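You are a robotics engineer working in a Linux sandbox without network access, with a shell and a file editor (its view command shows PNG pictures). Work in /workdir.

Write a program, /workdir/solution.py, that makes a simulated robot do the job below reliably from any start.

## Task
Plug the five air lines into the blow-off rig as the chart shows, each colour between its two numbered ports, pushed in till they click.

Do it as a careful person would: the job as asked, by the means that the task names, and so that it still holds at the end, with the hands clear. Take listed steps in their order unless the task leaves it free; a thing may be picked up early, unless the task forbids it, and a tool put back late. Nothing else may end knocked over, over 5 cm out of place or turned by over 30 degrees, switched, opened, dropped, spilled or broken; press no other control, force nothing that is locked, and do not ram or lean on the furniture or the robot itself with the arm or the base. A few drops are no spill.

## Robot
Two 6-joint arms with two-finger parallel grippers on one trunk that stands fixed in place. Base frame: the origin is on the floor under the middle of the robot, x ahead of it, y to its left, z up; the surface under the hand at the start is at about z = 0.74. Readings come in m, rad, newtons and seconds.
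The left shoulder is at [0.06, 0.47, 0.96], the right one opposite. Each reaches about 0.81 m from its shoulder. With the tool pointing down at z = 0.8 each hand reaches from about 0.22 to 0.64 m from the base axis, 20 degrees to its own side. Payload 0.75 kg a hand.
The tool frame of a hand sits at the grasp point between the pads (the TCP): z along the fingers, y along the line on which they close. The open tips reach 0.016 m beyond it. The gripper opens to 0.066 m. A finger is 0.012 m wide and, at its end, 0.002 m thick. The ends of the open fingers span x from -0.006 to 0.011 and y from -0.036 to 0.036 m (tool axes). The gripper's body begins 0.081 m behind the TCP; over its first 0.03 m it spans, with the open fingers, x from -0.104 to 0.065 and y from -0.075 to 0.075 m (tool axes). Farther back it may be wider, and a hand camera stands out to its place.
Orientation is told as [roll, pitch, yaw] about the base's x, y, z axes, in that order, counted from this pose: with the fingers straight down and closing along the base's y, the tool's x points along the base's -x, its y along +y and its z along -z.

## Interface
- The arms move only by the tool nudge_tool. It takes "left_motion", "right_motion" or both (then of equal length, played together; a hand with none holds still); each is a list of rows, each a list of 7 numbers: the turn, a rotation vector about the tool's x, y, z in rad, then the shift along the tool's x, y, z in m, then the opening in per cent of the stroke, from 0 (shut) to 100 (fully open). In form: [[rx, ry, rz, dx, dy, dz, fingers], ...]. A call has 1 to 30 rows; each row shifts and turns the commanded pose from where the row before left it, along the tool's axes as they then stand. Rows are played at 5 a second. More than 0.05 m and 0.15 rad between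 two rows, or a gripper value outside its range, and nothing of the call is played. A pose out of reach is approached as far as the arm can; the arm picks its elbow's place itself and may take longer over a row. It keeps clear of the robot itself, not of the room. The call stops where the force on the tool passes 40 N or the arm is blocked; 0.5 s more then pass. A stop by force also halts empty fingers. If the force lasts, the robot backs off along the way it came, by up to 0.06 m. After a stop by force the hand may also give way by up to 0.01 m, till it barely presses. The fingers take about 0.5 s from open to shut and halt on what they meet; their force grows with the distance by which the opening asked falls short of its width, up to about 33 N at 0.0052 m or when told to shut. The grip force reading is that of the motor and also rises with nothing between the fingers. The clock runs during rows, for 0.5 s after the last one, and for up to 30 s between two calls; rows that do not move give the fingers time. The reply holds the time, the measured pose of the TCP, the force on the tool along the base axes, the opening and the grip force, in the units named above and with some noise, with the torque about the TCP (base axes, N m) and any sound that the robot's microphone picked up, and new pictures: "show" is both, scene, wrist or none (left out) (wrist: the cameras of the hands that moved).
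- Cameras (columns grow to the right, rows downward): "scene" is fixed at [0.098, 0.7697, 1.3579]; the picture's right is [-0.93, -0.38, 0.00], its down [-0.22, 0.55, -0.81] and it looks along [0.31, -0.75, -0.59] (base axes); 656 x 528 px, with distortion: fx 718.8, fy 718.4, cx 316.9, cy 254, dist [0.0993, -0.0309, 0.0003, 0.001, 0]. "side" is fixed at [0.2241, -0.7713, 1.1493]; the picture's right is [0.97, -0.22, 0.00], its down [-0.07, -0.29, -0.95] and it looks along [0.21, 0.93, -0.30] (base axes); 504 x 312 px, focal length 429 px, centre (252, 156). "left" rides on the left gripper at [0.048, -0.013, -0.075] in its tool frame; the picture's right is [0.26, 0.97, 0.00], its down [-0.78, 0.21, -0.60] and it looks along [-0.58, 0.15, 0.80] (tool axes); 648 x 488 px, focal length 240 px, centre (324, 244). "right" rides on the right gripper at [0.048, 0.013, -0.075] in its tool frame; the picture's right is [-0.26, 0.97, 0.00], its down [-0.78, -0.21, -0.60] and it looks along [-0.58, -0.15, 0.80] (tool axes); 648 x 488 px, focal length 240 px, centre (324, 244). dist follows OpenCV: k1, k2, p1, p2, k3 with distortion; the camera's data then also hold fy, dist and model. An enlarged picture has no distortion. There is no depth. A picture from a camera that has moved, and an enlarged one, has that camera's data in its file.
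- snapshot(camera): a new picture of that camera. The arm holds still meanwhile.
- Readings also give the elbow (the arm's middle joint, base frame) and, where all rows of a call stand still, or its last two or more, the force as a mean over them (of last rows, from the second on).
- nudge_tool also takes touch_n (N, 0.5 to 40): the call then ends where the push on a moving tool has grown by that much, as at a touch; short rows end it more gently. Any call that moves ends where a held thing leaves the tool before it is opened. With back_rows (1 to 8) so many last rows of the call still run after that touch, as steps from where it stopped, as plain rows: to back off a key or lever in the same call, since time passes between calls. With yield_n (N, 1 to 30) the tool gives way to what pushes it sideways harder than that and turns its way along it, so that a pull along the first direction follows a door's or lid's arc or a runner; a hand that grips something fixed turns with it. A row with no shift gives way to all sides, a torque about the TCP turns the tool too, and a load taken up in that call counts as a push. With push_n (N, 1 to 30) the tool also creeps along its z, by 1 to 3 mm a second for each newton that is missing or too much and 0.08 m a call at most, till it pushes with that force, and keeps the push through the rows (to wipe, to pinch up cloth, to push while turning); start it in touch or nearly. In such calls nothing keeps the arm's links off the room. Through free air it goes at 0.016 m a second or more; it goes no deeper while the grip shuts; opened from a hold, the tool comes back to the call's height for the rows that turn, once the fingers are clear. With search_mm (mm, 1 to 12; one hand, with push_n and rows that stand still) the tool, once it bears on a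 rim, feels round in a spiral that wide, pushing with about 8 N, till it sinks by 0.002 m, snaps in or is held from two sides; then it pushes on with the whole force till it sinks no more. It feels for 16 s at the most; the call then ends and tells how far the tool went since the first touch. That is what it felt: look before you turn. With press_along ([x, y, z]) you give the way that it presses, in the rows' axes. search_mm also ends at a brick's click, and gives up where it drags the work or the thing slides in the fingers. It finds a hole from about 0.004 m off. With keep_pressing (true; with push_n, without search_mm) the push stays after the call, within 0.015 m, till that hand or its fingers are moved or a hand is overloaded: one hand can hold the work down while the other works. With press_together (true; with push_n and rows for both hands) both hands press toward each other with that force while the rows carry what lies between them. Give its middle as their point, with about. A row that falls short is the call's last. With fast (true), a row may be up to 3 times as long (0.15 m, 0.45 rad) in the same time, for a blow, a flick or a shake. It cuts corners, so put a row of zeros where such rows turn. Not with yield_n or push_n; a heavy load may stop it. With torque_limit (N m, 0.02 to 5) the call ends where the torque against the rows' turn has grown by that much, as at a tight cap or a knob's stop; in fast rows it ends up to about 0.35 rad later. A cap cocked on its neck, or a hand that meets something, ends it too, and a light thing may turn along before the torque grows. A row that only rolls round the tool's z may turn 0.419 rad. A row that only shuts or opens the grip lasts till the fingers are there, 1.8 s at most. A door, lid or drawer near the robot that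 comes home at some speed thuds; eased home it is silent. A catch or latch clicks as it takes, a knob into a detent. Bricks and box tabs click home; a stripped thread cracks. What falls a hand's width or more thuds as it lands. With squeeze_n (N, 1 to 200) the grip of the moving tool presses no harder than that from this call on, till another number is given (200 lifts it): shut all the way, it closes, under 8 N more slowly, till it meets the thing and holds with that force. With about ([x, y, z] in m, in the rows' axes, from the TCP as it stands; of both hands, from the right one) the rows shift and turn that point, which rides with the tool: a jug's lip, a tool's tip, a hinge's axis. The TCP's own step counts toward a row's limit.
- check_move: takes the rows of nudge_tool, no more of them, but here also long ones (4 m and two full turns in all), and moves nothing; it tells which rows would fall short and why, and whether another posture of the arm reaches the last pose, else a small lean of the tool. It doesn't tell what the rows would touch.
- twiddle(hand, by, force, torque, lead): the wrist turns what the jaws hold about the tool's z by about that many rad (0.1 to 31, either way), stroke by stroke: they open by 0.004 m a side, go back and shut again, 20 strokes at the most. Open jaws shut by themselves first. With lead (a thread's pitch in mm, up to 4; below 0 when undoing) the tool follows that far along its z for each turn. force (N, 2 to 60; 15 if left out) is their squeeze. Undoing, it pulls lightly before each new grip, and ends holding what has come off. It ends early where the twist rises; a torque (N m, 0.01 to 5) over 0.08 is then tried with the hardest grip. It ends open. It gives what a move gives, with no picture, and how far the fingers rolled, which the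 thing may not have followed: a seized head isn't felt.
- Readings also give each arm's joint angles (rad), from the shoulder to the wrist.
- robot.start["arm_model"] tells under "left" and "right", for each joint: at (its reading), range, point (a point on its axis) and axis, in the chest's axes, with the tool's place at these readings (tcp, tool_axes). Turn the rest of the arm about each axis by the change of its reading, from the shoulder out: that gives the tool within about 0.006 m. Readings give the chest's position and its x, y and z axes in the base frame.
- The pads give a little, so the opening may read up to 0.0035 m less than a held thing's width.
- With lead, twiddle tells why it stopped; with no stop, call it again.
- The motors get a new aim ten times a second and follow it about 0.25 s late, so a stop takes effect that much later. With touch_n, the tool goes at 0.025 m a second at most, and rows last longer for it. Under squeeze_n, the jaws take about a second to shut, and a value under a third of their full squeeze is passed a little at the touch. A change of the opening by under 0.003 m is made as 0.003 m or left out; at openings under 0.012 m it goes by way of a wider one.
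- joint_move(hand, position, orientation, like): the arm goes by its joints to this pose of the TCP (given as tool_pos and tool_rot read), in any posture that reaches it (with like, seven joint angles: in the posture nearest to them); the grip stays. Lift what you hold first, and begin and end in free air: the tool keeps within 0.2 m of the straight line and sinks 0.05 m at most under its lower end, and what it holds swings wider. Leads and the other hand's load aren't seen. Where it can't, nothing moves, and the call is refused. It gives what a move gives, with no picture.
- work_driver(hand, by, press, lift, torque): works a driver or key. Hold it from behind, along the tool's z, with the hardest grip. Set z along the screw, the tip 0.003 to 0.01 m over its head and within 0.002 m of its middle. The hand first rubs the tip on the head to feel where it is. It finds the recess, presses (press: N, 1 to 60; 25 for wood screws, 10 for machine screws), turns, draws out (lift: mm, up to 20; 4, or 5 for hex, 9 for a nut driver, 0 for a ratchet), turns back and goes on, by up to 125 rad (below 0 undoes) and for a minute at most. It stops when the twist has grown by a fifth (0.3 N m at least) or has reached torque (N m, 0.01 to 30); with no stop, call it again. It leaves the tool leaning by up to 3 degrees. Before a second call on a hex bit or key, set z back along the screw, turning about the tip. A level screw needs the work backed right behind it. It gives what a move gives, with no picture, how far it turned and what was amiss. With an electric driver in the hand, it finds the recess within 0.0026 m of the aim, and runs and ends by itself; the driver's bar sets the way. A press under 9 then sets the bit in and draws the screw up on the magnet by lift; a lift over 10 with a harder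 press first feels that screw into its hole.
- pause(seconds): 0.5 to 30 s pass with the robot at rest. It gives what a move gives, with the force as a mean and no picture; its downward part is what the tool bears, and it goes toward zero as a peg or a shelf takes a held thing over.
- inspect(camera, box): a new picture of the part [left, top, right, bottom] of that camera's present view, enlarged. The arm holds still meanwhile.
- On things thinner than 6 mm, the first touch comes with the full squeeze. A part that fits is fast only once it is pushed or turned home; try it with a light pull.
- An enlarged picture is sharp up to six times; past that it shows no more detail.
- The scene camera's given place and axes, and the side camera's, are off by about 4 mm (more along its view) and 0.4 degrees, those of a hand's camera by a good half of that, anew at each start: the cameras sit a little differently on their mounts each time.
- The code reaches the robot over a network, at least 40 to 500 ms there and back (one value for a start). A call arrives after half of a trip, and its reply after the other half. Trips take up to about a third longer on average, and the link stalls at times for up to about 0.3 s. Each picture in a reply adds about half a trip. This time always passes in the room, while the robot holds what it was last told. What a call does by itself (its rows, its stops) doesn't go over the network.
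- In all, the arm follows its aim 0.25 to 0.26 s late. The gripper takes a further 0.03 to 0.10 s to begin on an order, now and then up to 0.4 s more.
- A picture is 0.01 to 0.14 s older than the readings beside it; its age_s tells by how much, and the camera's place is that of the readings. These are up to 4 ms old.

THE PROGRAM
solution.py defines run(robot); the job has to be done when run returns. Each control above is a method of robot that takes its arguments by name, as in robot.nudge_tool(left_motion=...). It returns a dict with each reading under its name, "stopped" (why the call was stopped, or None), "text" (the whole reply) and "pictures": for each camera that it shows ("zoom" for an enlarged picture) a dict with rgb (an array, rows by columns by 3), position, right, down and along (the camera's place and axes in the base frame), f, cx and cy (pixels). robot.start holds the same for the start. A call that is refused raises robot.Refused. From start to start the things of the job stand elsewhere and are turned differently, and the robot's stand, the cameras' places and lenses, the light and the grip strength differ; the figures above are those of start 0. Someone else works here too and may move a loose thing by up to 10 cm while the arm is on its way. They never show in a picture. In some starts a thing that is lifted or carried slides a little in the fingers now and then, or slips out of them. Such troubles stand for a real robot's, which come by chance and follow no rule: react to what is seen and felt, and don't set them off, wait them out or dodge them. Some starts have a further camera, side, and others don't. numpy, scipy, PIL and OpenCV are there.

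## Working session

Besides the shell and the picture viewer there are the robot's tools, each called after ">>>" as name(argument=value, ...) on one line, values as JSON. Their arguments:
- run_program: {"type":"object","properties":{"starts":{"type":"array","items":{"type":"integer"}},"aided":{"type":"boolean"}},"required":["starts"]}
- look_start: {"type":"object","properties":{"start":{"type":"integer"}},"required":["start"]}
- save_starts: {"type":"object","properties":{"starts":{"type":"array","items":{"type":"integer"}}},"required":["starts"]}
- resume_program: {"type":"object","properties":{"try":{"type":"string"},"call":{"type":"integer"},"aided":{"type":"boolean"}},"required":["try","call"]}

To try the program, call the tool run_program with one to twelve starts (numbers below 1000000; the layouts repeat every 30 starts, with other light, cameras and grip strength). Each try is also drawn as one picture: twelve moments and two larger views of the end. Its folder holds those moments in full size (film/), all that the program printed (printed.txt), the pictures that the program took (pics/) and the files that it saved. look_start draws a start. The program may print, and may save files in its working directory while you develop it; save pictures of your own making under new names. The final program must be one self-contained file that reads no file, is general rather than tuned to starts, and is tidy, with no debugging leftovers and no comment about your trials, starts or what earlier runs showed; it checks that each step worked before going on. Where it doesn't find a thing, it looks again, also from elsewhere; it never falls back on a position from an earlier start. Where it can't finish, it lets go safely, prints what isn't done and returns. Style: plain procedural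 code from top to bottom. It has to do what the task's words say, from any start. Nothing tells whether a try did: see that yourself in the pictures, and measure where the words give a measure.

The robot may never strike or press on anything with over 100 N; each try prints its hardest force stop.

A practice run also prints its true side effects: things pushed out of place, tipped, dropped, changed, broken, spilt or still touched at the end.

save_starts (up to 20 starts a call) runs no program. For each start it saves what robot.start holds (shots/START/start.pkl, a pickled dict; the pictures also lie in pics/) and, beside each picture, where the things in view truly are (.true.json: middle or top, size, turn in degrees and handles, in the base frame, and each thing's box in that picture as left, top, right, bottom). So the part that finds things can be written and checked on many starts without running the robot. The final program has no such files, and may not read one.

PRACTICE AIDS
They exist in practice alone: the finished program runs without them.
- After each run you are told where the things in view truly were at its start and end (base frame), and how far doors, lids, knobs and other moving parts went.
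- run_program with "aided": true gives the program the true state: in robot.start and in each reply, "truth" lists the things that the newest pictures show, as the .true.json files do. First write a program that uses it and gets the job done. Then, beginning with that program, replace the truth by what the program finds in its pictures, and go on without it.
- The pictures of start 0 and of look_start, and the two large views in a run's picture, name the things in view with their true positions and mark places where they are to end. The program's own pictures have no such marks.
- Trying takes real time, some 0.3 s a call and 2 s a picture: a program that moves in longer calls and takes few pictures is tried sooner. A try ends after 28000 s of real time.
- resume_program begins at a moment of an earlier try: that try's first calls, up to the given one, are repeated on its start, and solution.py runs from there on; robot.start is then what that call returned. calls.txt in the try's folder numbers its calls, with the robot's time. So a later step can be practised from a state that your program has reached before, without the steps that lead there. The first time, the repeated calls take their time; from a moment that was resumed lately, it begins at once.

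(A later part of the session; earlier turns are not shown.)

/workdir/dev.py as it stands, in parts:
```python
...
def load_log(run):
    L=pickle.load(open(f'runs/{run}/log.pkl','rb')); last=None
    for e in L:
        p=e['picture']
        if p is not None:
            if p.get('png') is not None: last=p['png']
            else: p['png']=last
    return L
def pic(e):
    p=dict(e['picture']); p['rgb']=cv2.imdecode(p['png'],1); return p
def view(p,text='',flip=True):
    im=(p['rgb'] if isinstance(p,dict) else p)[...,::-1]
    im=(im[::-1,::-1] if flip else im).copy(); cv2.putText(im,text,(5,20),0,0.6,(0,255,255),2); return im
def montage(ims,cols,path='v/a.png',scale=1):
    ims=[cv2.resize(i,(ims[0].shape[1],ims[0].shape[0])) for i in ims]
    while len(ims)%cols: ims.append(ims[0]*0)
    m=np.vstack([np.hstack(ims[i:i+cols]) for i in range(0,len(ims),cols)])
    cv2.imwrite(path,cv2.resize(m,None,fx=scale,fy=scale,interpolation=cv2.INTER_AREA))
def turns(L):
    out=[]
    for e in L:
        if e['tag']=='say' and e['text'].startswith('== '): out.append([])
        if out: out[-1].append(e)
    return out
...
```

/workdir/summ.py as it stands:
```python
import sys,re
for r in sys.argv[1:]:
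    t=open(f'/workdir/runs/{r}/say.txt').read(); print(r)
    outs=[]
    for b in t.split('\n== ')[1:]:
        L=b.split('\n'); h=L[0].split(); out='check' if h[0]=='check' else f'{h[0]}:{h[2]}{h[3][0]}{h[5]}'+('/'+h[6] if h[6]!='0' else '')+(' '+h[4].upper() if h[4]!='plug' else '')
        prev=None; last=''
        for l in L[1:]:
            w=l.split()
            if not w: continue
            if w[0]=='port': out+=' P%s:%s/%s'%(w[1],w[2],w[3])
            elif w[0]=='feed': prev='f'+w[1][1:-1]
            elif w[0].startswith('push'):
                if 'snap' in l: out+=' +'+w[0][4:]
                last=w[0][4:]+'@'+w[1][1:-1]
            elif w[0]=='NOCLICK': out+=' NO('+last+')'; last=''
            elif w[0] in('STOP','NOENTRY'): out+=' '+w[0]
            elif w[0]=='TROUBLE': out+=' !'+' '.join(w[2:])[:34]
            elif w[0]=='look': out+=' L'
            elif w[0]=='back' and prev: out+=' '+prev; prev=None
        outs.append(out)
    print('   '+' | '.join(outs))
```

>>> run_program(starts=[181,184,185,187,188,192,201,205,206,207,208,209], aided=true)

```text
start 181: the program ran to its end; ended at 1009 s after 616 calls; force stops 0; side effects: none; picture: runs/041_start181/film.png
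truly, at the start (base frame, m): green air line middle [0.397, 0.27, 0.743]; green air plug middle [0.518, 0.25, 0.747], turned 70.0 degrees; green air plug middle [0.502, 0.205, 0.747], turned 70.0 degrees; blue air line middle [0.362, 0.133, 0.743]; blue air plug middle [0.484, 0.119, 0.747], turned 72.0 degrees; blue air plug middle [0.469, 0.073, 0.747], turned 72.0 degrees; yellow air line middle [0.371, 0.008, 0.743]; yellow air plug middle [0.493, 0.025, 0.747], turned 87.0 degrees; yellow air plug middle [0.491, -0.023, 0.747], turned 87.0 degrees; red air line middle [0.356, -0.083, 0.743]; red air plug middle [0.478, -0.067, 0.747], turned 86.0 degrees; red air plug middle [0.475, -0.115, 0.747], turned 86.0 degrees; black air line middle [0.381, -0.217, 0.743]; black air plug middle [0.494, -0.167, 0.747], turned 102.0 degrees; black air plug middle [0.504, -0.214, 0.747], turned 102.0 degrees; air line chart middle [0.73, -0.034, 0.873], turned -91.0 degrees
truly, at the end (base frame, m): green air line middle [0.422, 0.144, 0.762]; green air plug middle [0.531, 0.24, 0.78], turned 90.0 degrees; green air plug middle [0.531, 0.04, 0.78], turned 90.0 degrees; blue air line middle [0.431, 0.184, 0.762]; blue air plug middle [0.531, 0.28, 0.78], turned 91.0 degrees; blue air plug middle [0.531, 0.18, 0.78], turned 90.0 degrees; yellow air line middle [0.435, 0.018, 0.763]; yellow air plug middle [0.531, 0.1, 0.78], turned 90.0 degrees; yellow air plug middle [0.531, -0.12, 0.78], turned 90.0 degrees; red air line middle [0.422, 0.039, 0.762]; red air plug middle [0.531, 0.14, 0.78], turned 90.0 degrees; red air plug middle [0.531, -0.062, 0.78], turned 90.0 degrees; black air line middle [0.434, -0.13, 0.762]; black air plug middle [0.531, 0.0, 0.78], turned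 91.0 degrees; black air plug middle [0.531, -0.264, 0.78], turned 90.0 degrees; bored steel block middle [0.342, -0.385, 0.758], turned -87.0 degrees
All ten plugs are home.

start 184: the program ran to its end; ended at 1179 s after 648 calls; force stops 1, the hardest at 40 N; side effects: none; picture: runs/041_start184/film.png
truly, at the start (base frame, m): green air line middle [0.355, 0.328, 0.743]; green air plug middle [0.475, 0.297, 0.747], turned 64.0 degrees; green air plug middle [0.454, 0.254, 0.747], turned 64.0 degrees; blue air line middle [0.385, 0.223, 0.743]; blue air plug middle [0.499, 0.178, 0.747], turned 58.0 degrees; blue air plug middle [0.474, 0.138, 0.747], turned 58.0 degrees; yellow air line middle [0.354, 0.056, 0.743]; yellow air plug middle [0.475, 0.037, 0.747], turned 70.0 degrees; yellow air plug middle [0.459, -0.008, 0.747], turned 70.0 degrees; red air line middle [0.317, -0.091, 0.743]; red air plug middle [0.44, -0.088, 0.747], turned 80.0 degrees; red air plug middle [0.432, -0.135, 0.747], turned 80.0 degrees; black air line middle [0.278, -0.258, 0.743]; black air plug middle [0.378, -0.186, 0.747], turned 114.0 degrees; black air plug middle [0.398, -0.229, 0.747], turned 114.0 degrees; bored steel block middle [0.342, -0.385, 0.758], turned -87.0 degrees
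truly, at the end (base frame, m): green air line middle [0.422, 0.144, 0.76]; green air plug middle [0.531, 0.24, 0.78], turned 90.0 degrees; green air plug middle [0.531, 0.04, 0.78], turned 89.0 degrees; blue air line middle [0.425, 0.218, 0.761]; blue air plug middle [0.531, 0.18, 0.78], turned 89.0 degrees; blue air plug middle [0.531, 0.28, 0.78], turned 90.0 degrees; yellow air line middle [0.429, 0.002, 0.76]; yellow air plug middle [0.531, 0.1, 0.78], turned 90.0 degrees; yellow air plug middle [0.531, -0.12, 0.78], turned 90.0 degrees; red air line middle [0.422, 0.04, 0.76]; red air plug middle [0.531, 0.14, 0.78], turned 90.0 degrees; red air plug middle [0.531, -0.062, 0.78], turned 90.0 degrees; black air line middle [0.434, -0.13, 0.761]; black air plug middle [0.531, 0.0, 0.78], turned 91.0 degrees; black air plug middle [0.531, -0.264, 0.78], turned 90.0 degrees; bored steel block middle [0.342, -0.385, 0.758], turned -87.0 degrees
All ten plugs are home.

start 185: the program ran to its end; ended at 852 s after 575 calls; force stops 1, the hardest at 40 N; side effects: none; picture: runs/041_start185/film.png
truly, at the start (base frame, m): green air line middle [0.296, 0.379, 0.744]; green air plug middle [0.411, 0.331, 0.747], turned 56.0 degrees; green air plug middle [0.382, 0.291, 0.747], turned 58.0 degrees; blue air line middle [0.348, 0.309, 0.743]; blue air plug middle [0.466, 0.275, 0.747], turned 62.0 degrees; blue air plug middle [0.444, 0.232, 0.747], turned 62.0 degrees; yellow air line middle [0.329, 0.068, 0.743]; yellow air plug middle [0.416, 0.155, 0.747], turned 123.0 degrees; yellow air plug middle [0.443, 0.115, 0.747], turned 123.0 degrees; red air line middle [0.315, -0.015, 0.744]; red air plug middle [0.425, 0.036, 0.747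], turned 104.0 degrees; red air plug middle [0.441, -0.009, 0.747], turned 97.0 degrees; black air line middle [0.316, -0.075, 0.744]; black air plug middle [0.432, -0.12, 0.747], turned 57.0 degrees; black air plug middle [0.404, -0.161, 0.747], turned 59.0 degrees; bored steel block middle [0.292, -0.285, 0.758], turned -87.0 degrees
truly, at the end (base frame, m): green air line middle [0.374, 0.248, 0.76]; green air plug middle [0.481, 0.34, 0.78], turned 90.0 degrees; green air plug middle [0.481, 0.14, 0.78], turned 89.0 degrees; blue air line middle [0.382, 0.282, 0.764]; blue air plug middle [0.481, 0.38, 0.78], turned 91.0 degrees; blue air plug middle [0.481, 0.28, 0.78], turned 90.0 degrees; yellow air line middle [0.388, 0.096, 0.765]; yellow air plug middle [0.481, 0.2, 0.78], turned 90.0 degrees; yellow air plug middle [0.481, -0.02, 0.78], turned 90.0 degrees; red air line middle [0.384, 0.122, 0.761]; red air plug middle [0.481, 0.24, 0.78], turned 90.0 degrees; red air plug middle [0.481, 0.038, 0.78], turned 89.0 degrees; black air line middle [0.388, -0.015, 0.767]; black air plug middle [0.481, 0.1, 0.78], turned 89.0 degrees; black air plug middle [0.482, -0.164, 0.78], turned 90.0 degrees; bored steel block middle [0.382, -0.295, 0.758], turned -174.0 degrees
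All ten plugs are home.
NOCLICK 10

start 187: the program ran to its end; ended at 1260 s after 696 calls; force stops 0; side effects: none; picture: runs/041_start187/film.png
truly, at the start (base frame, m): green air line middle [0.368, 0.278, 0.743]; green air plug middle [0.485, 0.239, 0.747], turned 60.0 degrees; green air plug middle [0.462, 0.197, 0.747], turned 60.0 degrees; blue air line middle [0.379, 0.045, 0.743]; blue air plug middle [0.46, 0.139, 0.747], turned 127.0 degrees; blue air plug middle [0.491, 0.098, 0.747], turned 127.0 degrees; yellow air line middle [0.365, 0.08, 0.744]; yellow air plug middle [0.481, 0.043, 0.747], turned 63.0 degrees; yellow air plug middle [0.46, 0.001, 0.747], turned 59.0 degrees; red air line middle [0.326, -0.091, 0.743]; red air plug middle [0.449, -0.077, 0.747], turned 85.0 degrees; red air plug middle [0.445, -0.125, 0.747], turned 85.0 degrees; black air line middle [0.314, -0.226, 0.743]; black air plug middle [0.423, -0.169, 0.747], turned 106.0 degrees; black air plug middle [0.436, -0.216, 0.747], turned 106.0 degrees; bored steel block middle [0.342, -0.385, 0.758], turned -87.0 degrees
truly, at the end (base frame, m): green air line middle [0.422, 0.144, 0.759]; green air plug middle [0.531, 0.24, 0.78], turned 90.0 degrees; green air plug middle [0.531, 0.04, 0.78], turned 90.0 degrees; blue air line middle [0.432, 0.183, 0.761]; blue air plug middle [0.531, 0.28, 0.78], turned 91.0 degrees; blue air plug middle [0.531, 0.18, 0.78], turned 90.0 degrees; yellow air line middle [0.435, 0.016, 0.76]; yellow air plug middle [0.531, 0.1, 0.78], turned 90.0 degrees; yellow air plug middle [0.532, -0.12, 0.78], turned 90.0 degrees; red air line middle [0.422, 0.038, 0.76]; red air plug middle [0.531, 0.14,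 0.78], turned 90.0 degrees; red air plug middle [0.531, -0.062, 0.78], turned 90.0 degrees; black air line middle [0.434, -0.132, 0.761]; black air plug middle [0.531, 0.0, 0.78], turned 91.0 degrees; black air plug middle [0.532, -0.264, 0.78], turned 90.0 degrees; bored steel block middle [0.342, -0.385, 0.758], turned -87.0 degrees
Trying again: the plug did not stay in its port
Trying again: the plug did not stay in its port
All ten plugs are home.

start 188: the program ran to its end; ended at 1248 s after 623 calls; force stops 1, the hardest at 40 N; side effects: none; picture: runs/041_start188/film.png
truly, at the start (base frame, m): green air line middle [0.311, 0.236, 0.744]; green air plug middle [0.424, 0.283, 0.747], turned 102.0 degrees; green air plug middle [0.434, 0.237, 0.747], turned 100.0 degrees; blue air line middle [0.35, 0.174, 0.744]; blue air plug middle [0.471, 0.184, 0.747], turned 86.0 degrees; blue air plug middle [0.469, 0.136, 0.747], turned 86.0 degrees; yellow air line middle [0.38, 0.017, 0.743]; yellow air plug middle [0.503, 0.027, 0.747], turned 83.0 degrees; yellow air plug middle [0.497, -0.021, 0.747], turned 83.0 degrees; red air line middle [0.38, -0.087, 0.743]; red air plug middle [0.503, -0.076, 0.747], turned 84.0 degrees; red air plug middle [0.497, -0.124, 0.747], turned 84.0 degrees; black air line middle [0.382, -0.181, 0.743]; black air plug middle [0.505, -0.196, 0.747], turned 72.0 degrees; black air plug middle [0.489, -0.242, 0.747], turned 72.0 degrees; bored steel block middle [0.342, -0.385, 0.758], turned -87.0 degrees
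truly, at the end (base frame, m): green air line middle [0.422, 0.139, 0.761]; green air plug middle [0.531, 0.24, 0.78], turned 90.0 degrees; green air plug middle [0.531, 0.04, 0.78], turned 89.0 degrees; blue air line middle [0.413, 0.235, 0.762]; blue air plug middle [0.531, 0.28, 0.78], turned 90.0 degrees; blue air plug middle [0.531, 0.18, 0.78], turned 90.0 degrees; yellow air line middle [0.449, -0.011, 0.767]; yellow air plug middle [0.531, 0.1, 0.78], turned 90.0 degrees; yellow air plug middle [0.531, -0.12, 0.78], turned 90.0 degrees; red air line middle [0.422, 0.04, 0.76]; red air plug middle [0.531, 0.14, 0.78], turned 90.0 degrees; red air plug middle [0.531, -0.062, 0.78], turned 90.0 degrees; black air line middle [0.434, -0.13, 0.761]; black air plug middle [0.531, 0.0, 0.78], turned 91.0 degrees; black air plug middle [0.532, -0.264, 0.78], turned 89.0 degrees; bored steel block middle [0.342, -0.385, 0.758], turned -87.0 degrees
All ten plugs are home.
NOCLICK 8

start 192: the program ran to its end; ended at 958 s after 583 calls; force stops 0; side effects: none; picture: runs/041_start192/film.png
truly, at the start (base frame, m): green air line middle [0.331, 0.285, 0.743]; green air plug middle [0.453, 0.297, 0.747], turned 85.0 degrees; green air plug middle [0.449, 0.25, 0.747], turned 85.0 degrees; blue air line middle [0.319, 0.21, 0.743]; blue air plug middle [0.442, 0.206, 0.747], turned 77.0 degrees; blue air plug middle [0.431, 0.159, 0.747], turned 77.0 degrees; yellow air line middle [0.327, -0.02, 0.743]; yellow air plug middle [0.434, 0.041, 0.747], turned 109.0 degrees; yellow air plug middle [0.449, -0.005, 0.747], turned 109.0 degrees; red air line middle [0.298, -0.099, 0.743]; red air plug middle [0.421, -0.092, 0.747], turned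 82.0 degrees; red air plug middle [0.415, -0.14, 0.747], turned 82.0 degrees; black air line middle [0.275, -0.198, 0.743]; black air plug middle [0.398, -0.186, 0.747], turned 84.0 degrees; black air plug middle [0.393, -0.234, 0.747], turned 84.0 degrees; bored steel block middle [0.292, -0.385, 0.758], turned -87.0 degrees
truly, at the end (base frame, m): green air line middle [0.372, 0.14, 0.762]; green air plug middle [0.481, 0.24, 0.78], turned 90.0 degrees; green air plug middle [0.481, 0.04, 0.78], turned 90.0 degrees; blue air line middle [0.364, 0.233, 0.759]; blue air plug middle [0.481, 0.28, 0.78], turned 90.0 degrees; blue air plug middle [0.481, 0.18, 0.78], turned 90.0 degrees; yellow air line middle [0.377, -0.001, 0.761]; yellow air plug middle [0.481, 0.1, 0.78], turned 90.0 degrees; yellow air plug middle [0.481, -0.12, 0.78], turned 90.0 degrees; red air line middle [0.373, 0.028, 0.76]; red air plug middle [0.481, 0.14, 0.78], turned 90.0 degrees; red air plug middle [0.481, -0.062, 0.78], turned 90.0 degrees; black air line middle [0.384, -0.129, 0.763]; black air plug middle [0.481, 0.0, 0.78], turned 90.0 degrees; black air plug middle [0.481, -0.264, 0.78], turned 89.0 degrees; bored steel block middle [0.292, -0.385, 0.758], turned -87.0 degrees
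All ten plugs are home.

start 201: the program ran to its end; ended at 983 s after 604 calls; force stops 0; side effects: none; picture: runs/041_start201/film.png
truly, at the start (base frame, m): green air line middle [0.285, 0.236, 0.743]; green air plug middle [0.405, 0.262, 0.747], turned 91.0 degrees; green air plug middle [0.406, 0.214, 0.747], turned 91.0 degrees; blue air line middle [0.368, 0.167, 0.743]; blue air plug middle [0.492, 0.146, 0.747], turned 59.0 degrees; blue air plug middle [0.467, 0.104, 0.747], turned 59.0 degrees; yellow air line middle [0.323, 0.028, 0.743]; yellow air plug middle [0.446, 0.029, 0.747], turned 79.0 degrees; yellow air plug middle [0.437, -0.018, 0.747], turned 79.0 degrees; red air line middle [0.324, -0.144, 0.743]; red air plug middle [0.429, -0.079, 0.747], turned 111.0 degrees; red air plug middle [0.446, -0.124, 0.747], turned 111.0 degrees; black air line middle [0.354, -0.222, 0.743]; black air plug middle [0.476, -0.203, 0.747], turned 88.0 degrees; black air plug middle [0.474, -0.251, 0.747], turned 88.0 degrees; bored steel block middle [0.342, -0.385, 0.758], turned -87.0 degrees
truly, at the end (base frame, m): green air line middle [0.425, 0.16, 0.762]; green air plug middle [0.531, 0.24, 0.78], turned 90.0 degrees; green air plug middle [0.531, 0.04, 0.78], turned 89.0 degrees; blue air line middle [0.417, 0.208, 0.761]; blue air plug middle [0.531, 0.28, 0.78], turned 90.0 degrees; blue air plug middle [0.531, 0.18, 0.78], turned 90.0 degrees; yellow air line middle [0.429, 0.001, 0.762]; yellow air plug middle [0.531, 0.1, 0.78], turned 90.0 degrees; yellow air plug middle [0.531, -0.12, 0.78], turned 90.0 degrees; red air line middle [0.422, 0.034, 0.76]; red air plug middle [0.531, 0.14, 0.78], turned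 90.0 degrees; red air plug middle [0.531, -0.062, 0.78], turned 90.0 degrees; black air line middle [0.434, -0.132, 0.761]; black air plug middle [0.531, -0.001, 0.78], turned 92.0 degrees; black air plug middle [0.531, -0.264, 0.78], turned 90.0 degrees; bored steel block middle [0.342, -0.385, 0.758], turned -87.0 degrees
All ten plugs are home.

start 205: the program ran to its end; ended at 1122 s after 643 calls; force stops 2, the hardest at 40 N; side effects: none; picture: runs/041_start205/film.png
truly, at the start (base frame, m): green air line middle [0.33, 0.088, 0.744]; green air plug middle [0.434, 0.154, 0.747], turned 111.0 degrees; green air plug middle [0.451, 0.11, 0.747], turned 110.0 degrees; blue air line middle [0.342, 0.02, 0.744]; blue air plug middle [0.466, 0.023, 0.747], turned 83.0 degrees; blue air plug middle [0.457, -0.024, 0.747], turned 78.0 degrees; yellow air line middle [0.292, -0.103, 0.743]; yellow air plug middle [0.41, -0.069, 0.747], turned 95.0 degrees; yellow air plug middle [0.414, -0.117, 0.747], turned 95.0 degrees; red air line middle [0.276, -0.24, 0.744]; red air plug middle [0.395, -0.202, 0.747], turned 99.0 degrees; red air plug middle [0.396, -0.248, 0.747], turned 99.0 degrees; black air line middle [0.307, -0.304, 0.744]; black air plug middle [0.426, -0.337, 0.747], turned 65.0 degrees; black air plug middle [0.404, -0.38, 0.747], turned 61.0 degrees; bored steel block middle [0.382, -0.495, 0.758], turned -174.0 degrees
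truly, at the end (base frame, m): green air line middle [0.372, 0.04, 0.759]; green air plug middle [0.481, 0.14, 0.78], turned 90.0 degrees; green air plug middle [0.481, -0.06, 0.78], turned 89.0 degrees; blue air line middle [0.363, 0.131, 0.761]; blue air plug middle [0.481, 0.18, 0.78], turned 90.0 degrees; blue air plug middle [0.481, 0.08, 0.78], turned 89.0 degrees; yellow air line middle [0.375, -0.109, 0.76]; yellow air plug middle [0.481, 0.0, 0.78], turned 91.0 degrees; yellow air plug middle [0.481, -0.22, 0.78], turned 90.0 degrees; red air line middle [0.372, -0.063, 0.763]; red air plug middle [0.481, 0.04, 0.78], turned 91.0 degrees; red air plug middle [0.481, -0.162, 0.78], turned 90.0 degrees; black air line middle [0.384, -0.227, 0.763]; black air plug middle [0.481, -0.1, 0.78], turned 90.0 degrees; black air plug middle [0.481, -0.364, 0.78], turned 90.0 degrees; bored steel block middle [0.292, -0.485, 0.758], turned -87.0 degrees
Trying again: the port is out of reach as the plug sits
All ten plugs are home.
NOCLICK 8; NOCLICK 8

start 206: the program ran to its end; ended at 1037 s after 611 calls; force stops 0; side effects: none; picture: runs/041_start206/film.png
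truly, at the start (base frame, m): green air line middle [0.382, 0.19, 0.743]; green air plug middle [0.477, 0.269, 0.747], turned 118.0 degrees; green air plug middle [0.5, 0.226, 0.747], turned 118.0 degrees; blue air line middle [0.369, 0.089, 0.743]; blue air plug middle [0.483, 0.136, 0.747], turned 100.0 degrees; blue air plug middle [0.492, 0.089, 0.747], turned 101.0 degrees; yellow air line middle [0.318, 0.065, 0.744]; yellow air plug middle [0.437, 0.038, 0.747], turned 69.0 degrees; yellow air plug middle [0.42, -0.006, 0.747], turned 65.0 degrees; red air line middle [0.391, -0.074, 0.743]; red air plug middle [0.512, -0.095, 0.747], turned 69.0 degrees; red air plug middle [0.495, -0.14, 0.747], turned 69.0 degrees; black air line middle [0.311, -0.239, 0.743]; black air plug middle [0.431, -0.208, 0.747], turned 93.0 degrees; black air plug middle [0.433, -0.256, 0.747], turned 93.0 degrees; bored steel block middle [0.342, -0.385, 0.758], turned -87.0 degrees
truly, at the end (base frame, m): green air line middle [0.424, 0.153, 0.762]; green air plug middle [0.531, 0.24, 0.78], turned 90.0 degrees; green air plug middle [0.531, 0.04, 0.78], turned 89.0 degrees; blue air line middle [0.418, 0.208, 0.762]; blue air plug middle [0.531, 0.28, 0.78], turned 90.0 degrees; blue air plug middle [0.531, 0.18, 0.78], turned 90.0 degrees; yellow air line middle [0.425, -0.009, 0.762]; yellow air plug middle [0.531, 0.1, 0.78], turned 90.0 degrees; yellow air plug middle [0.531, -0.12, 0.78], turned 91.0 degrees; red air line middle [0.422, 0.037, 0.761]; red air plug middle [0.531, 0.14, 0.78], turned 90.0 degrees; red air plug middle [0.531, -0.062, 0.78], turned 90.0 degrees; black air line middle [0.434, -0.13, 0.762]; black air plug middle [0.531, 0.0, 0.78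], turned 91.0 degrees; black air plug middle [0.532, -0.264, 0.78], turned 90.0 degrees; bored steel block middle [0.342, -0.385, 0.758], turned -87.0 degrees
All ten plugs are home.

start 207: the program ran to its end; ended at 832 s after 555 calls; force stops 0; side effects: none; picture: runs/041_start207/film.png
truly, at the start (base frame, m): green air line middle [0.382, 0.15, 0.743]; green air plug middle [0.475, 0.232, 0.747], turned 120.0 degrees; green air plug middle [0.499, 0.19, 0.747], turned 120.0 degrees; blue air line middle [0.313, 0.093, 0.744]; blue air plug middle [0.431, 0.129, 0.747], turned 96.0 degrees; blue air plug middle [0.435, 0.081, 0.747], turned 96.0 degrees; yellow air line middle [0.364, -0.001, 0.743]; yellow air plug middle [0.482, 0.008, 0.747], turned 91.0 degrees; yellow air plug middle [0.483, -0.04, 0.747], turned 92.0 degrees; red air line middle [0.303, -0.109, 0.743]; red air plug middle [0.407, -0.043, 0.747], turned 111.0 degrees; red air plug middle [0.424, -0.088, 0.747], turned 111.0 degrees; black air line middle [0.386, -0.297, 0.743]; black air plug middle [0.473, -0.209, 0.747], turned 124.0 degrees; black air plug middle [0.5, -0.248, 0.747], turned 124.0 degrees; air line chart middle [0.73, 0.018, 0.873], turned -91.0 degrees
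truly, at the end (base frame, m): green air line middle [0.446, 0.176, 0.771]; green air plug middle [0.531, 0.24, 0.78], turned 90.0 degrees; green air plug middle [0.531, 0.04, 0.78], turned 89.0 degrees; blue air line middle [0.414, 0.222, 0.76]; blue air plug middle [0.531, 0.28, 0.78], turned 91.0 degrees; blue air plug middle [0.531, 0.18, 0.78], turned 90.0 degrees; yellow air line middle [0.426, -0.001, 0.76]; yellow air plug middle [0.531, 0.1, 0.78], turned 90.0 degrees; yellow air plug middle [0.531, -0.119, 0.78], turned 89.0 degrees; red air line middle [0.422, 0.04, 0.761]; red air plug middle [0.531, 0.14, 0.78], turned 90.0 degrees; red air plug middle [0.532, -0.062, 0.78], turned 90.0 degrees; black air line middle [0.434, -0.131, 0.761]; black air plug middle [0.531, 0.0, 0.78], turned 92.0 degrees; black air plug middle [0.531, -0.264, 0.78], turned 90.0 degrees; bored steel block middle [0.342, -0.385, 0.758], turned -87.0 degrees
All ten plugs are home.

start 208: the program ran to its end; ended at 1216 s after 632 calls; force stops 2, the hardest at 40 N; side effects: none; picture: runs/041_start208/film.png
truly, at the start (base frame, m): green air line middle [0.275, 0.298, 0.743]; green air plug middle [0.398, 0.291, 0.747], turned 75.0 degrees; green air plug middle [0.386, 0.245, 0.747], turned 75.0 degrees; blue air line middle [0.366, 0.15, 0.743]; blue air plug middle [0.475, 0.208, 0.747], turned 107.0 degrees; blue air plug middle [0.488, 0.162, 0.747], turned 107.0 degrees; yellow air line middle [0.375, 0.054, 0.743]; yellow air plug middle [0.494, 0.085, 0.747], turned 93.0 degrees; yellow air plug middle [0.497, 0.037, 0.747], turned 93.0 degrees; red air line middle [0.373, -0.042, 0.743]; red air plug middle [0.493, -0.014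, 0.747], turned 92.0 degrees; red air plug middle [0.495, -0.062, 0.747], turned 92.0 degrees; black air line middle [0.391, -0.213, 0.743]; black air plug middle [0.503, -0.162, 0.747], turned 103.0 degrees; black air plug middle [0.514, -0.208, 0.747], turned 103.0 degrees; bored steel block middle [0.342, -0.335, 0.758], turned -87.0 degrees
truly, at the end (base frame, m): green air line middle [0.422, 0.19, 0.761]; green air plug middle [0.531, 0.29, 0.78], turned 90.0 degrees; green air plug middle [0.531, 0.09, 0.78], turned 89.0 degrees; blue air line middle [0.413, 0.278, 0.761]; blue air plug middle [0.531, 0.33, 0.78], turned 90.0 degrees; blue air plug middle [0.531, 0.23, 0.78], turned 90.0 degrees; yellow air line middle [0.427, 0.05, 0.761]; yellow air plug middle [0.531, 0.15, 0.78], turned 90.0 degrees; yellow air plug middle [0.531, -0.07, 0.78], turned 90.0 degrees; red air line middle [0.423, 0.078, 0.759]; red air plug middle [0.531, 0.19, 0.78], turned 90.0 degrees; red air plug middle [0.531, -0.012, 0.78], turned 90.0 degrees; black air line middle [0.434, -0.081, 0.763]; black air plug middle [0.531, 0.05, 0.78], turned 91.0 degrees; black air plug middle [0.531, -0.214, 0.78], turned 91.0 degrees; bored steel block middle [0.342, -0.335, 0.758], turned -87.0 degrees
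All ten plugs are home.
NOCLICK 7

start 209: the program ran to its end; ended at 1234 s after 854 calls; force stops 16, the hardest at 40 N; side effects: none; picture: runs/041_start209/film.png
truly, at the start (base frame, m): green air line middle [0.331, 0.219, 0.743]; green air plug middle [0.451, 0.246, 0.747], turned 92.0 degrees; green air plug middle [0.452, 0.198, 0.747], turned 92.0 degrees; blue air line middle [0.383, 0.106, 0.743]; blue air plug middle [0.505, 0.125, 0.747], turned 88.0 degrees; blue air plug middle [0.503, 0.077, 0.747], turned 88.0 degrees; yellow air line middle [0.371, 0.015, 0.743]; yellow air plug middle [0.494, 0.024, 0.747], turned 83.0 degrees; yellow air plug middle [0.488, -0.024, 0.747], turned 83.0 degrees; red air line middle [0.299, -0.094, 0.743]; red air plug middle [0.418, -0.06, 0.747], turned 95.0 degrees; red air plug middle [0.422, -0.107, 0.747], turned 95.0 degrees; black air line middle [0.366, -0.207, 0.743]; black air plug middle [0.483, -0.168, 0.747], turned 97.0 degrees; black air plug middle [0.489, -0.216, 0.747], turned 97.0 degrees; bored steel block middle [0.342, -0.385, 0.758], turned -87.0 degrees
truly, at the end (base frame, m): green air line middle [0.424, 0.153, 0.762]; green air plug middle [0.528, 0.24, 0.78], turned 90.0 degrees; green air plug middle [0.531, 0.041, 0.78], turned 89.0 degrees; blue air line middle [0.472, 0.185, 0.772]; blue air plug middle [0.531, 0.279, 0.78], turned 92.0 degrees; blue air plug middle [0.531, 0.18, 0.78], turned 90.0 degrees; yellow air line middle [0.425, -0.008, 0.76]; yellow air plug middle [0.531, 0.1, 0.78], turned 90.0 degrees; yellow air plug middle [0.532, -0.12, 0.78], turned 90.0 degrees; red air line middle [0.422, 0.038, 0.759]; red air plug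 middle [0.531, 0.14, 0.78], turned 90.0 degrees; red air plug middle [0.532, -0.062, 0.78], turned 90.0 degrees; black air line middle [0.434, -0.131, 0.763]; black air plug middle [0.531, 0.0, 0.78], turned 91.0 degrees; black air plug middle [0.532, -0.264, 0.78], turned 90.0 degrees; bored steel block middle [0.342, -0.385, 0.758], turned -87.0 degrees
Not done: the green plug may not have clicked in port 2
NOCLICK 2; NOCLICK 2; NOCLICK 2; NOCLICK 2; NOCLICK 2; NOCLICK 2; NOCLICK 2; NOCLICK 2; NOCLICK 2; NOCLICK 2; NOCLICK 2; NOCLICK 2; NOCLICK 2; NOCLICK 2; NOCLICK 2; NOCLICK 2
```

```bash
cd /workdir; python3 summ.py 041_start209 041_start187 041_start205 041_start185 041_start208 | cut -c1-1300; awk '/^== /{n++} /^== [0-9]+ green 2 /{f=1;c=0} f&&c++<62' runs/041_start209/say.txt | cut -c1-175 | head -64
```

```text
041_start209
   0:1l20 f8.3 +3 | 1:3l20 f8.4 +3 | 2:4l25/-11 f9.0 +3 | 3:5l25 f8.5 +3 | 4:6l20 f8.4 +3 | 5:2l20 f8.2 STOP NO(3@10.3) STOP NO(11@10.4) STOP NO(3@10.8) STOP NO(18@10.9) | 6:8r20 f8.7 +3 | 7:9r25 f8.2 +3 | 8:7r25 f9.4 +3 | 9:10r20 f8.9 +3 | check P1:0.41/13.2 P2:0.46/9.9 STOP NO(3@11.0) STOP NO(6@10.9) STOP NO(3@10.9) STOP NO(18@10.8) P3:0.45/13.5 P4:0.46/13.8 P5:0.5/13.9 P6:0.4/13.3 P7:0.35/14.4 P8:0.47/14.2 P9:0.58/13.9 P10:0.47/13.5 | check P1:0.42/13.0 P2:0.49/10.5 STOP NO(3@10.8) STOP NO(11@10.6) STOP NO(3@10.8) STOP NO(18@10.8) P3:0.46/14.0 P4:0.46/13.3 P5:0.49/13.9 P6:0.41/13.1 P7:0.36/14.7 P8:0.47/14.2 P9:0.6/13.9 P10:0.49/13.4 | check P1:0.43/13.1 P2:0.5/9.8 STOP NO(3@10.8) STOP NO(11@10.7) STOP NO(3@10.6) STOP NO(18@10.4) P3:0.45/13.5 P4:0.45/13.3 P5:0.5/13.9 P6:0.43/13.8 P7:0.36/14.4 P8:0.46/14.2 P9:0.61/13.9 P10:0.46/13.6
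041_start187
   0:6l20 f8.3 +3 | 1:2l20 f8.1 +3 | 2:1l20 f8.1 +3 | 3:3l25 f8.3 +3 | 4:4l30/-11 f8.4 +3 | 5:8r25 f8.0 +3 | 6:5l25 f8.3 +3 | 7:9l20 LAY | 8:9r20 f9.0 +3 | 9:7r25 f8.0 !the plug did not stay in its port | 10:10r20 f8.1 +3 | 11:7r30 f8.2 !the plug did not stay in its port L L | 12:7r30 f8.6 +3 | check P1:0.52/13.5 P2:0.53/13.6 P3:0.53/13.4 P4:0.54/13.3 P5:0.58/13.9 P6:0.41/13.6 P7:0.34/14.2 P8:0.47/13.8 P9:0.57/13.8 P10:0.39/13.7
041_start205
   0:3r20 LAY L | 1:1l20 f8.7 +3 | 2:6l30 f8.8 +3 | 3:2l20 f8.4 +3 | 4:3l20 f8.3 +3 | 5:5r25 f9.0 +3 | 6:4r30 f8.0 +3 | 7:9r20 f9.0 +3 | 8:8r20 f8.3 STOP NO(3@9.8) STOP NO(11@9.9) +3 | 9:7r25/11 f9.1 +3 | 10:10r15 !the port is out of reach as the pl | 11:10r15 f8.3 +3 | check P1:0.49/13.7 P2:0.52/13.9 P3:0.49/13.5 P4:0.49/13.8 P5:0.52/13.6 P6:0.44/13.0 P7:0.31/14.1 P8:0.44/13.7 P9:0.55/14.0 P10:0.34/13.6
041_start185
   0:1l25/22 f9.3 +3 | 1:3l15 f8.2 +3 | 2:4l20 f8.6 +3 | 3:8l25 f9.1 +3 | 4:5l20 f8.2 +3 | 5:9l25 f8.2 +3 | 6:6l25 f9.4 +3 | 7:2l20/11 f8.3 +3 | 8:7l30/11 f9.9 +3 | 9:10r20 f8.7 STOP NO(3@8.5) +11 | check P1:0.52/13.8 P2:0.48/13.6 P3:0.44/13.5 P4:0.47/13.2 P5:0.45/13.8 P6:0.42/13.1 P7:0.41/13.5 P8:0.48/13.9 P9:0.46/13.8 P10:0.49/13.6
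041_start208
   0:2l15 f8.2 +3 | 1:1l15 f8.5 +3 L | 2:3l20 f8.7 +3 L | 3:4l30 f8.1 +3 L | 4:8l30 f8.6 +3 L | 5:5l20 f8.4 +3 L | 6:6l20 f8.3 +3 L | 7:9l30 LAY L | 8:9r20 f8.7 +3 | 9:7r25 f8.5 STOP NO(3@9.9) STOP +11 | 10:10r25/11 f8.7 +3 | check P1:0.45/13.4 P2:0.48/13.6 P3:0.44/13.5 P4:0.48/13.7 P5:0.56/13.7 P6:0.39/13.5 P7:0.28/13.9 P8:0.46/13.4 P9:0.59/13.5 P10:0.5/13.1
== 5 green 2 left plug 20 0 [-65.5, 260.1, -32.4] 34  cost 0.0 t 493.1 call 291
 lying []
 lying [([0.4, 0.6, -1.0], [-0.7, 2.3, -0.5])]
 over [0.7, 0.5, 18.0]
 at grasp [0.5, 0.4, -0.0] [-0.3, -0.0, -0.1] [-7.3, 3.7, 5.6]
 width 0.0149 32.8
 held 0.3 [-0.3, 0.6, 0.2] [-0.5, -1.8, 0.6] [] tip [-60.1, 265.5, 22.6] [32.1, 0.7]
 roll 0 0.0 [0.54, 0.56, 1.73, -0.28, 0.62, 0.84]
 held 0.26 [0.2, -0.1, -0.4] [-0.5, 0.5, -0.3] [(22, 0.46, [-0.1, 0.1, -0.1])] tip [-21.6, 1.7, 1.5] [1.0, -0.5]
 held 0.28 [-0.1, 0.0, 0.3] [0.4, -0.3, 0.2] [(21, 0.45, [-0.0, -0.1, 0.0])] tip [-10.0, 0.5, -0.4] [1.0, -0.4]
 held 0.25 [0.1, 0.0, -0.1] [-0.2, -0.3, 0.1] [(20, 0.37, [-0.1, 0.0, 0.0])] tip [-2.8, 0.6, -0.3] [1.1, -0.2]
   start [-2.8, 0.6, -0.3] [1.1, -0.2] [-15.6, 8.4, 3.1] [-0.1, -0.18, -0.01] [2.0, 5.3, -0.6, -1.1, -8.8, -3.7]  []
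   in [0.8, 0.4, -0.4] [1.0, -0.2] [-15.48, 8.89, 2.75] [-0.1, -0.2, 0.0] [2.4, 6.1, -4.0, -0.4, -4.6, -4.3]  []
   in [3.2, -0.1, -0.7] [1.1, -0.3] [-16.33, 8.78, 2.66] [-0.13, -0.19, 0.03] [1.4, 6.0, -5.4, -1.9, -4.8, -4.3]  []
   feed [3.7, -0.1, -0.8] [0.8, -0.4] [-17.84, 7.62, 1.85] [-0.01, -0.08, -0.01] [-1.6, 2.3, -7.0, -10.8, -8.3, 5.3]  []
   feed [4.4, -0.1, -0.7] [0.6, -0.4] [-20.09, 7.81, 0.65] [-0.29, -0.05, 0.0] [-5.0, -1.3, -10.4, -16.1, -8.3, 8.7]  []
   feed [4.9, -0.1, -0.6] [0.7, -0.4] [-21.34, 6.92, -0.9] [-0.16, 0.09, 0.09] [-9.3, -4.9, -13.4, -19.2, -10.1, 7.5]  []
   feed [6.0, -0.2, -0.0] [0.7, -0.4] [-24.92, 7.72, -0.8] [-0.25, 0.05, 0.02] [-13.7, -8.3, -14.1, -22.1, -13.2, 6.7]  []
   feed [6.3, -0.1, 0.5] [0.7, -0.4] [-24.48, 5.73, -0.46] [0.16, 0.48, 0.08] [-18.7, -8.6, -16.1, -25.8, -18.5, 6.1]  []
   feed [8.2, -0.2, 1.1] [0.6, -0.2] [-30.42, 6.92, 0.21] [-0.18, 0.27, 0.04] [-22.5, -9.4, -14.7, -26.3, -22.0, 6.4]  []
   back [-10.1, 0.7, 4.0] [0.2, -0.1] [-10.7, 5.6, 4.6] [0.24, 0.2, 0.02] [-2.9, 10.9, -3.3, 4.9, -7.3, -6.6]  []
   near [1.3, -0.1, 0.2] [0.1, 0.1] [-12.1, 6.5, 1.4] [-0.07, -0.18, -0.07] [-0.6, 9.5, -1.9, 1.3, -1.3, -0.6]  []
   push3 [7.8, -0.7, 0.4] [0.2, -0.3] [-16.05, 5.34, 2.36] [-0.14, 0.11, 0.06] [-5.4, 0.4, 1.3, -11.2, -13.3, 2.4]  []
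   push3 [8.3, -0.3, 0.2] [0.0, -0.4] [-21.09, 6.22, 2.51] [-0.17, -0.16, -0.04] [-12.0, 0.0, -1.0, -16.8, -17.6, 5.3]  []
   push3 [9.1, -0.3, -0.6] [-0.3, -0.4] [-25.21, 6.52, 2.35] [-0.16, -0.16, -0.11] [-17.3, -3.0, -2.3, -21.3, -21.5, 11.0]  []
   push3 [9.8, -0.1, -0.3] [-0.2, -0.4] [-21.79, 1.79, 2.67] [0.17, 0.39, -0.07] [-22.4, -5.3, -7.1, -26.6, -21.6, 9.3]  []
   push3 [10.1, -0.2, 0.0] [-0.1, -0.4] [-31.78, 6.36, 1.26] [-0.32, -0.06, -0.08] [-28.5, -7.3, -9.5, -29.2, -27.8, 6.7]  []
   push3 [10.8, -0.4, 0.2] [-0.2, -0.4] [-27.22, 0.22, 2.75] [0.15, 0.6, -0.01] [-34.3, -8.6, -12.6, -32.6, -30.3, 6.0]  []
  STOP nudge_tool stopped in row 3 (left hand): the force on the tool passed its limit at 40 N (the readings are from after the stop); the commanded pose is now the mea
   push3 [10.3, -0.9, 0.1] [-0.6, -0.5] [-37.79, 4.13, 1.36] [0.01, -0.02, -0.04] [0.0, 0.0, 0.0, 0.0, 0.0, 0.0] stopped in row 3 (left hand): the force on the tool passed its
NOCLICK 2
   back [-10.1, 1.0, 5.0] [0.0, -0.0] [-10.8, 6.5, 3.0] [0.16, 0.26, 0.11] [-0.2, 12.0, -7.4, -1.8, -3.4, 2.6]  []
   near [1.6, 0.2, 1.7] [-0.1, 0.3] [-12.0, 6.9, 3.7] [-0.13, -0.23, -0.03] [0.4, 12.0, -9.1, 0.8, 2.7, 4.3]  []
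   push4 [8.9, 0.7, 0.2] [0.2, 0.3] [-16.58, 5.93, 2.32] [-0.13, -0.22, -0.09] [-5.9, 1.5, -6.4, -7.9, -5.5, 0.2]  []
   push4 [9.2, 0.9, -0.4] [0.1, 0.1] [-22.41, 7.11, 2.24] [-0.18, -0.17, -0.07] [-10.5, -0.4, -11.6, -9.8, -13.2, 0.9]  []
   push3 [9.5, 0.6, -0.2] [0.3, 0.0] [-23.06, 6.83, 3.06] [-0.02, 0.17, 0.01] [-13.0, -2.6, -15.1, -13.6, -19.4, -1.5]  []
  STOP nudge_tool stopped in row 3 (left hand): the force on the tool passed its limit at 40 N (the readings are from after the stop); the commanded pose is now the mea
   push11 [10.4, -0.3, 0.3] [0.2, 0.0] [-37.96, 8.77, 3.32] [0.03, 0.01, -0.04] [0.0, 0.0, 0.0, 0.0, 0.0, 0.0] stopped in row 3 (left hand): the force on the tool passed its l
NOCLICK 2
   back [-10.7, 1.0, 5.4] [0.0, -0.1] [-9.3, 4.8, 4.6] [0.19, 0.26, 0.16] [-1.4, 12.0, -7.4, -5.7, -7.0, 7.0]  []
   near [1.3, -0.5, -0.6] [0.2, 0.1] [-11.3, 5.8, 4.5] [0.02, -0.03, -0.01] [-2.2, 9.4, -4.6, 0.8, -5.1, -1.9]  []
   push3 [9.9, 0.5, 1.3] [0.2, 0.5] [-9.66, 5.48, 3.86] [0.16, 0.19, 0.13] [-2.5, 7.7, -1.1, -4.2, -8.2, 1.5]  []
   push3 [10.2, 0.3, 0.3] [0.1, 0.4] [-12.9, 5.07, 4.91] [0.19, 0.22, 0.09] [-6.4, 9.0, -5.2, -5.0, -10.9, 1.7]  []
   push3 [10.4, -0.1, 0.0] [0.0, 0.5] [-14.76, 3.36, 5.47] [0.26, 0.25, 0.04] [-10.5, 9.1, -10.9, -9.5, -10.6, 1.9]  []
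   push3 [10.7, 0.7, -1.8] [0.2, 0.4] [-21.33, 6.31, 5.26] [-0.15, 0.14, 0.02] [-15.6, 4.4, -15.9, -6.9, -10.5, -7.1]  []
   push3 [10.8, 0.5, -1.6] [0.1, 0.4] [-28.98, 8.54, 2.76] [-0.25, -0.11, -0.2] [-19.6, -2.6, -20.5, -6.0, -15.9, -9.4]  []
   push3 [11.1, 0.0, -1.6] [0.1, 0.1] [-29.42, 8.22, 1.39] [-0.41, -0.03, -0.07] [-21.2, -8.9, -23.3, -23.7, -19.0, 0.7]  []
   push3 [11.6, -0.6, -1.2] [0.1, 0.0] [-33.67, 7.93, 0.23] [-0.23, -0.14, -0.14] [-26.8, -15.4, -26.0, -28.8, -21.8, 0.7]  []
   push3 [11.9, 0.0, -0.9] [0.2, -0.1] [-35.68, 6.14, 0.52] [0.0, 0.63, 0.18] [-34.0, -20.2, -28.8, -30.7, -27.0, -3.5]  []
  STOP nudge_tool stopped in row 3 (left hand): the force on the tool passed its limit at 40 N (the readings are from after the stop); the commanded pose is now the mea
   push3 [10.8, -0.6, -0.7] [0.2, -0.1] [-37.41, 4.67, -0.31] [-0.07, -0.1, -0.11] [0.0, 0.0, 0.0, 0.0, 0.0, 0.0] stopped in row 3 (left hand): the force on the tool passed it
NOCLICK 2
   back [-10.7, 2.1, 4.0] [0.3, 0.0] [-10.2, 5.6, 4.0] [0.21, 0.23, 0.14] [-0.5, 12.0, -10.0, 3.6, 0.6, -6.6]  []
   near [1.2, -0.1, 0.4] [0.3, 0.3] [-11.0, 6.5, 1.9] [-0.15, -0.22, -0.09] [-0.7, 10.1, -5.3, 5.7, 3.6, -8.0]  []
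   push4 [10.2, 0.4, 1.3] [0.1, 0.3] [-13.47, 5.97, 2.62] [-0.15, -0.24, -0.09] [-3.4, 4.4, 2.0, -8.0, -7.9, 6.3]  []
   push4 [10.5, 1.1, 0.2] [0.3, 0.2] [-14.1, 3.37, 4.77] [0.13, 0.37, 0.07] [-8.5, 6.0, -4.9, -8.0, -11.6, 0.2]  []
  STOP nudge_tool stopped in row 3 (left hand): the force on the tool passed its limit at 40 N (the readings are from after the stop); the commanded pose is now the mea
   push18 [10.9, -0.4, -2.1] [-0.1, -0.2] [-36.96, 8.09, 5.95] [-0.07, -0.11, -0.11] [0.0, 0.0, 0.0, 0.0, 0.0, 0.0] stopped in row 3 (left hand): the force on the tool passed 
NOCLICK 2
 {9: [-54.7, -31.4, -6], 8: [-119.5, -111.7, -69], 7: [-60.5, -176.7, 7], 10: [-54.5, -224.3, 7]}
== 6 red 8 right plug 20 0 [-119.5, -111.7, -32.0] -69  cost 0.2 t 47.4 call 396
 lying [([0.6, -0.2, -1.2], [-2.6, 0.1, 0.1])]
```

```bash
cd /workdir; cat > t81.py <<'E'
from dev import *
import sys
run=sys.argv[1]; T=turns(load_log(run)); ims=[]
for k in map(int,sys.argv[2].split(',')):
    for e in T[k]:
        if e['tag'] in ('lying','held','missed','hose') or e['tag']=='port' and e['port']<3 or e['tag']=='rig' and e['picture']['f']>300 and len(sys.argv)>3 and T[k][T[k].index(e)+1]['tag'] not in('held','port') if False else e['tag'] in ('lying','held','missed','hose') or e['tag']=='port' and e['port']<3:
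            ims.append(view(pic(e),'%d %s'%(k,e['tag'])))
montage(ims[:12],4,scale=0.72)
E
python3 t81.py 041_start209 5,10,11
```

```text
(no output)
```

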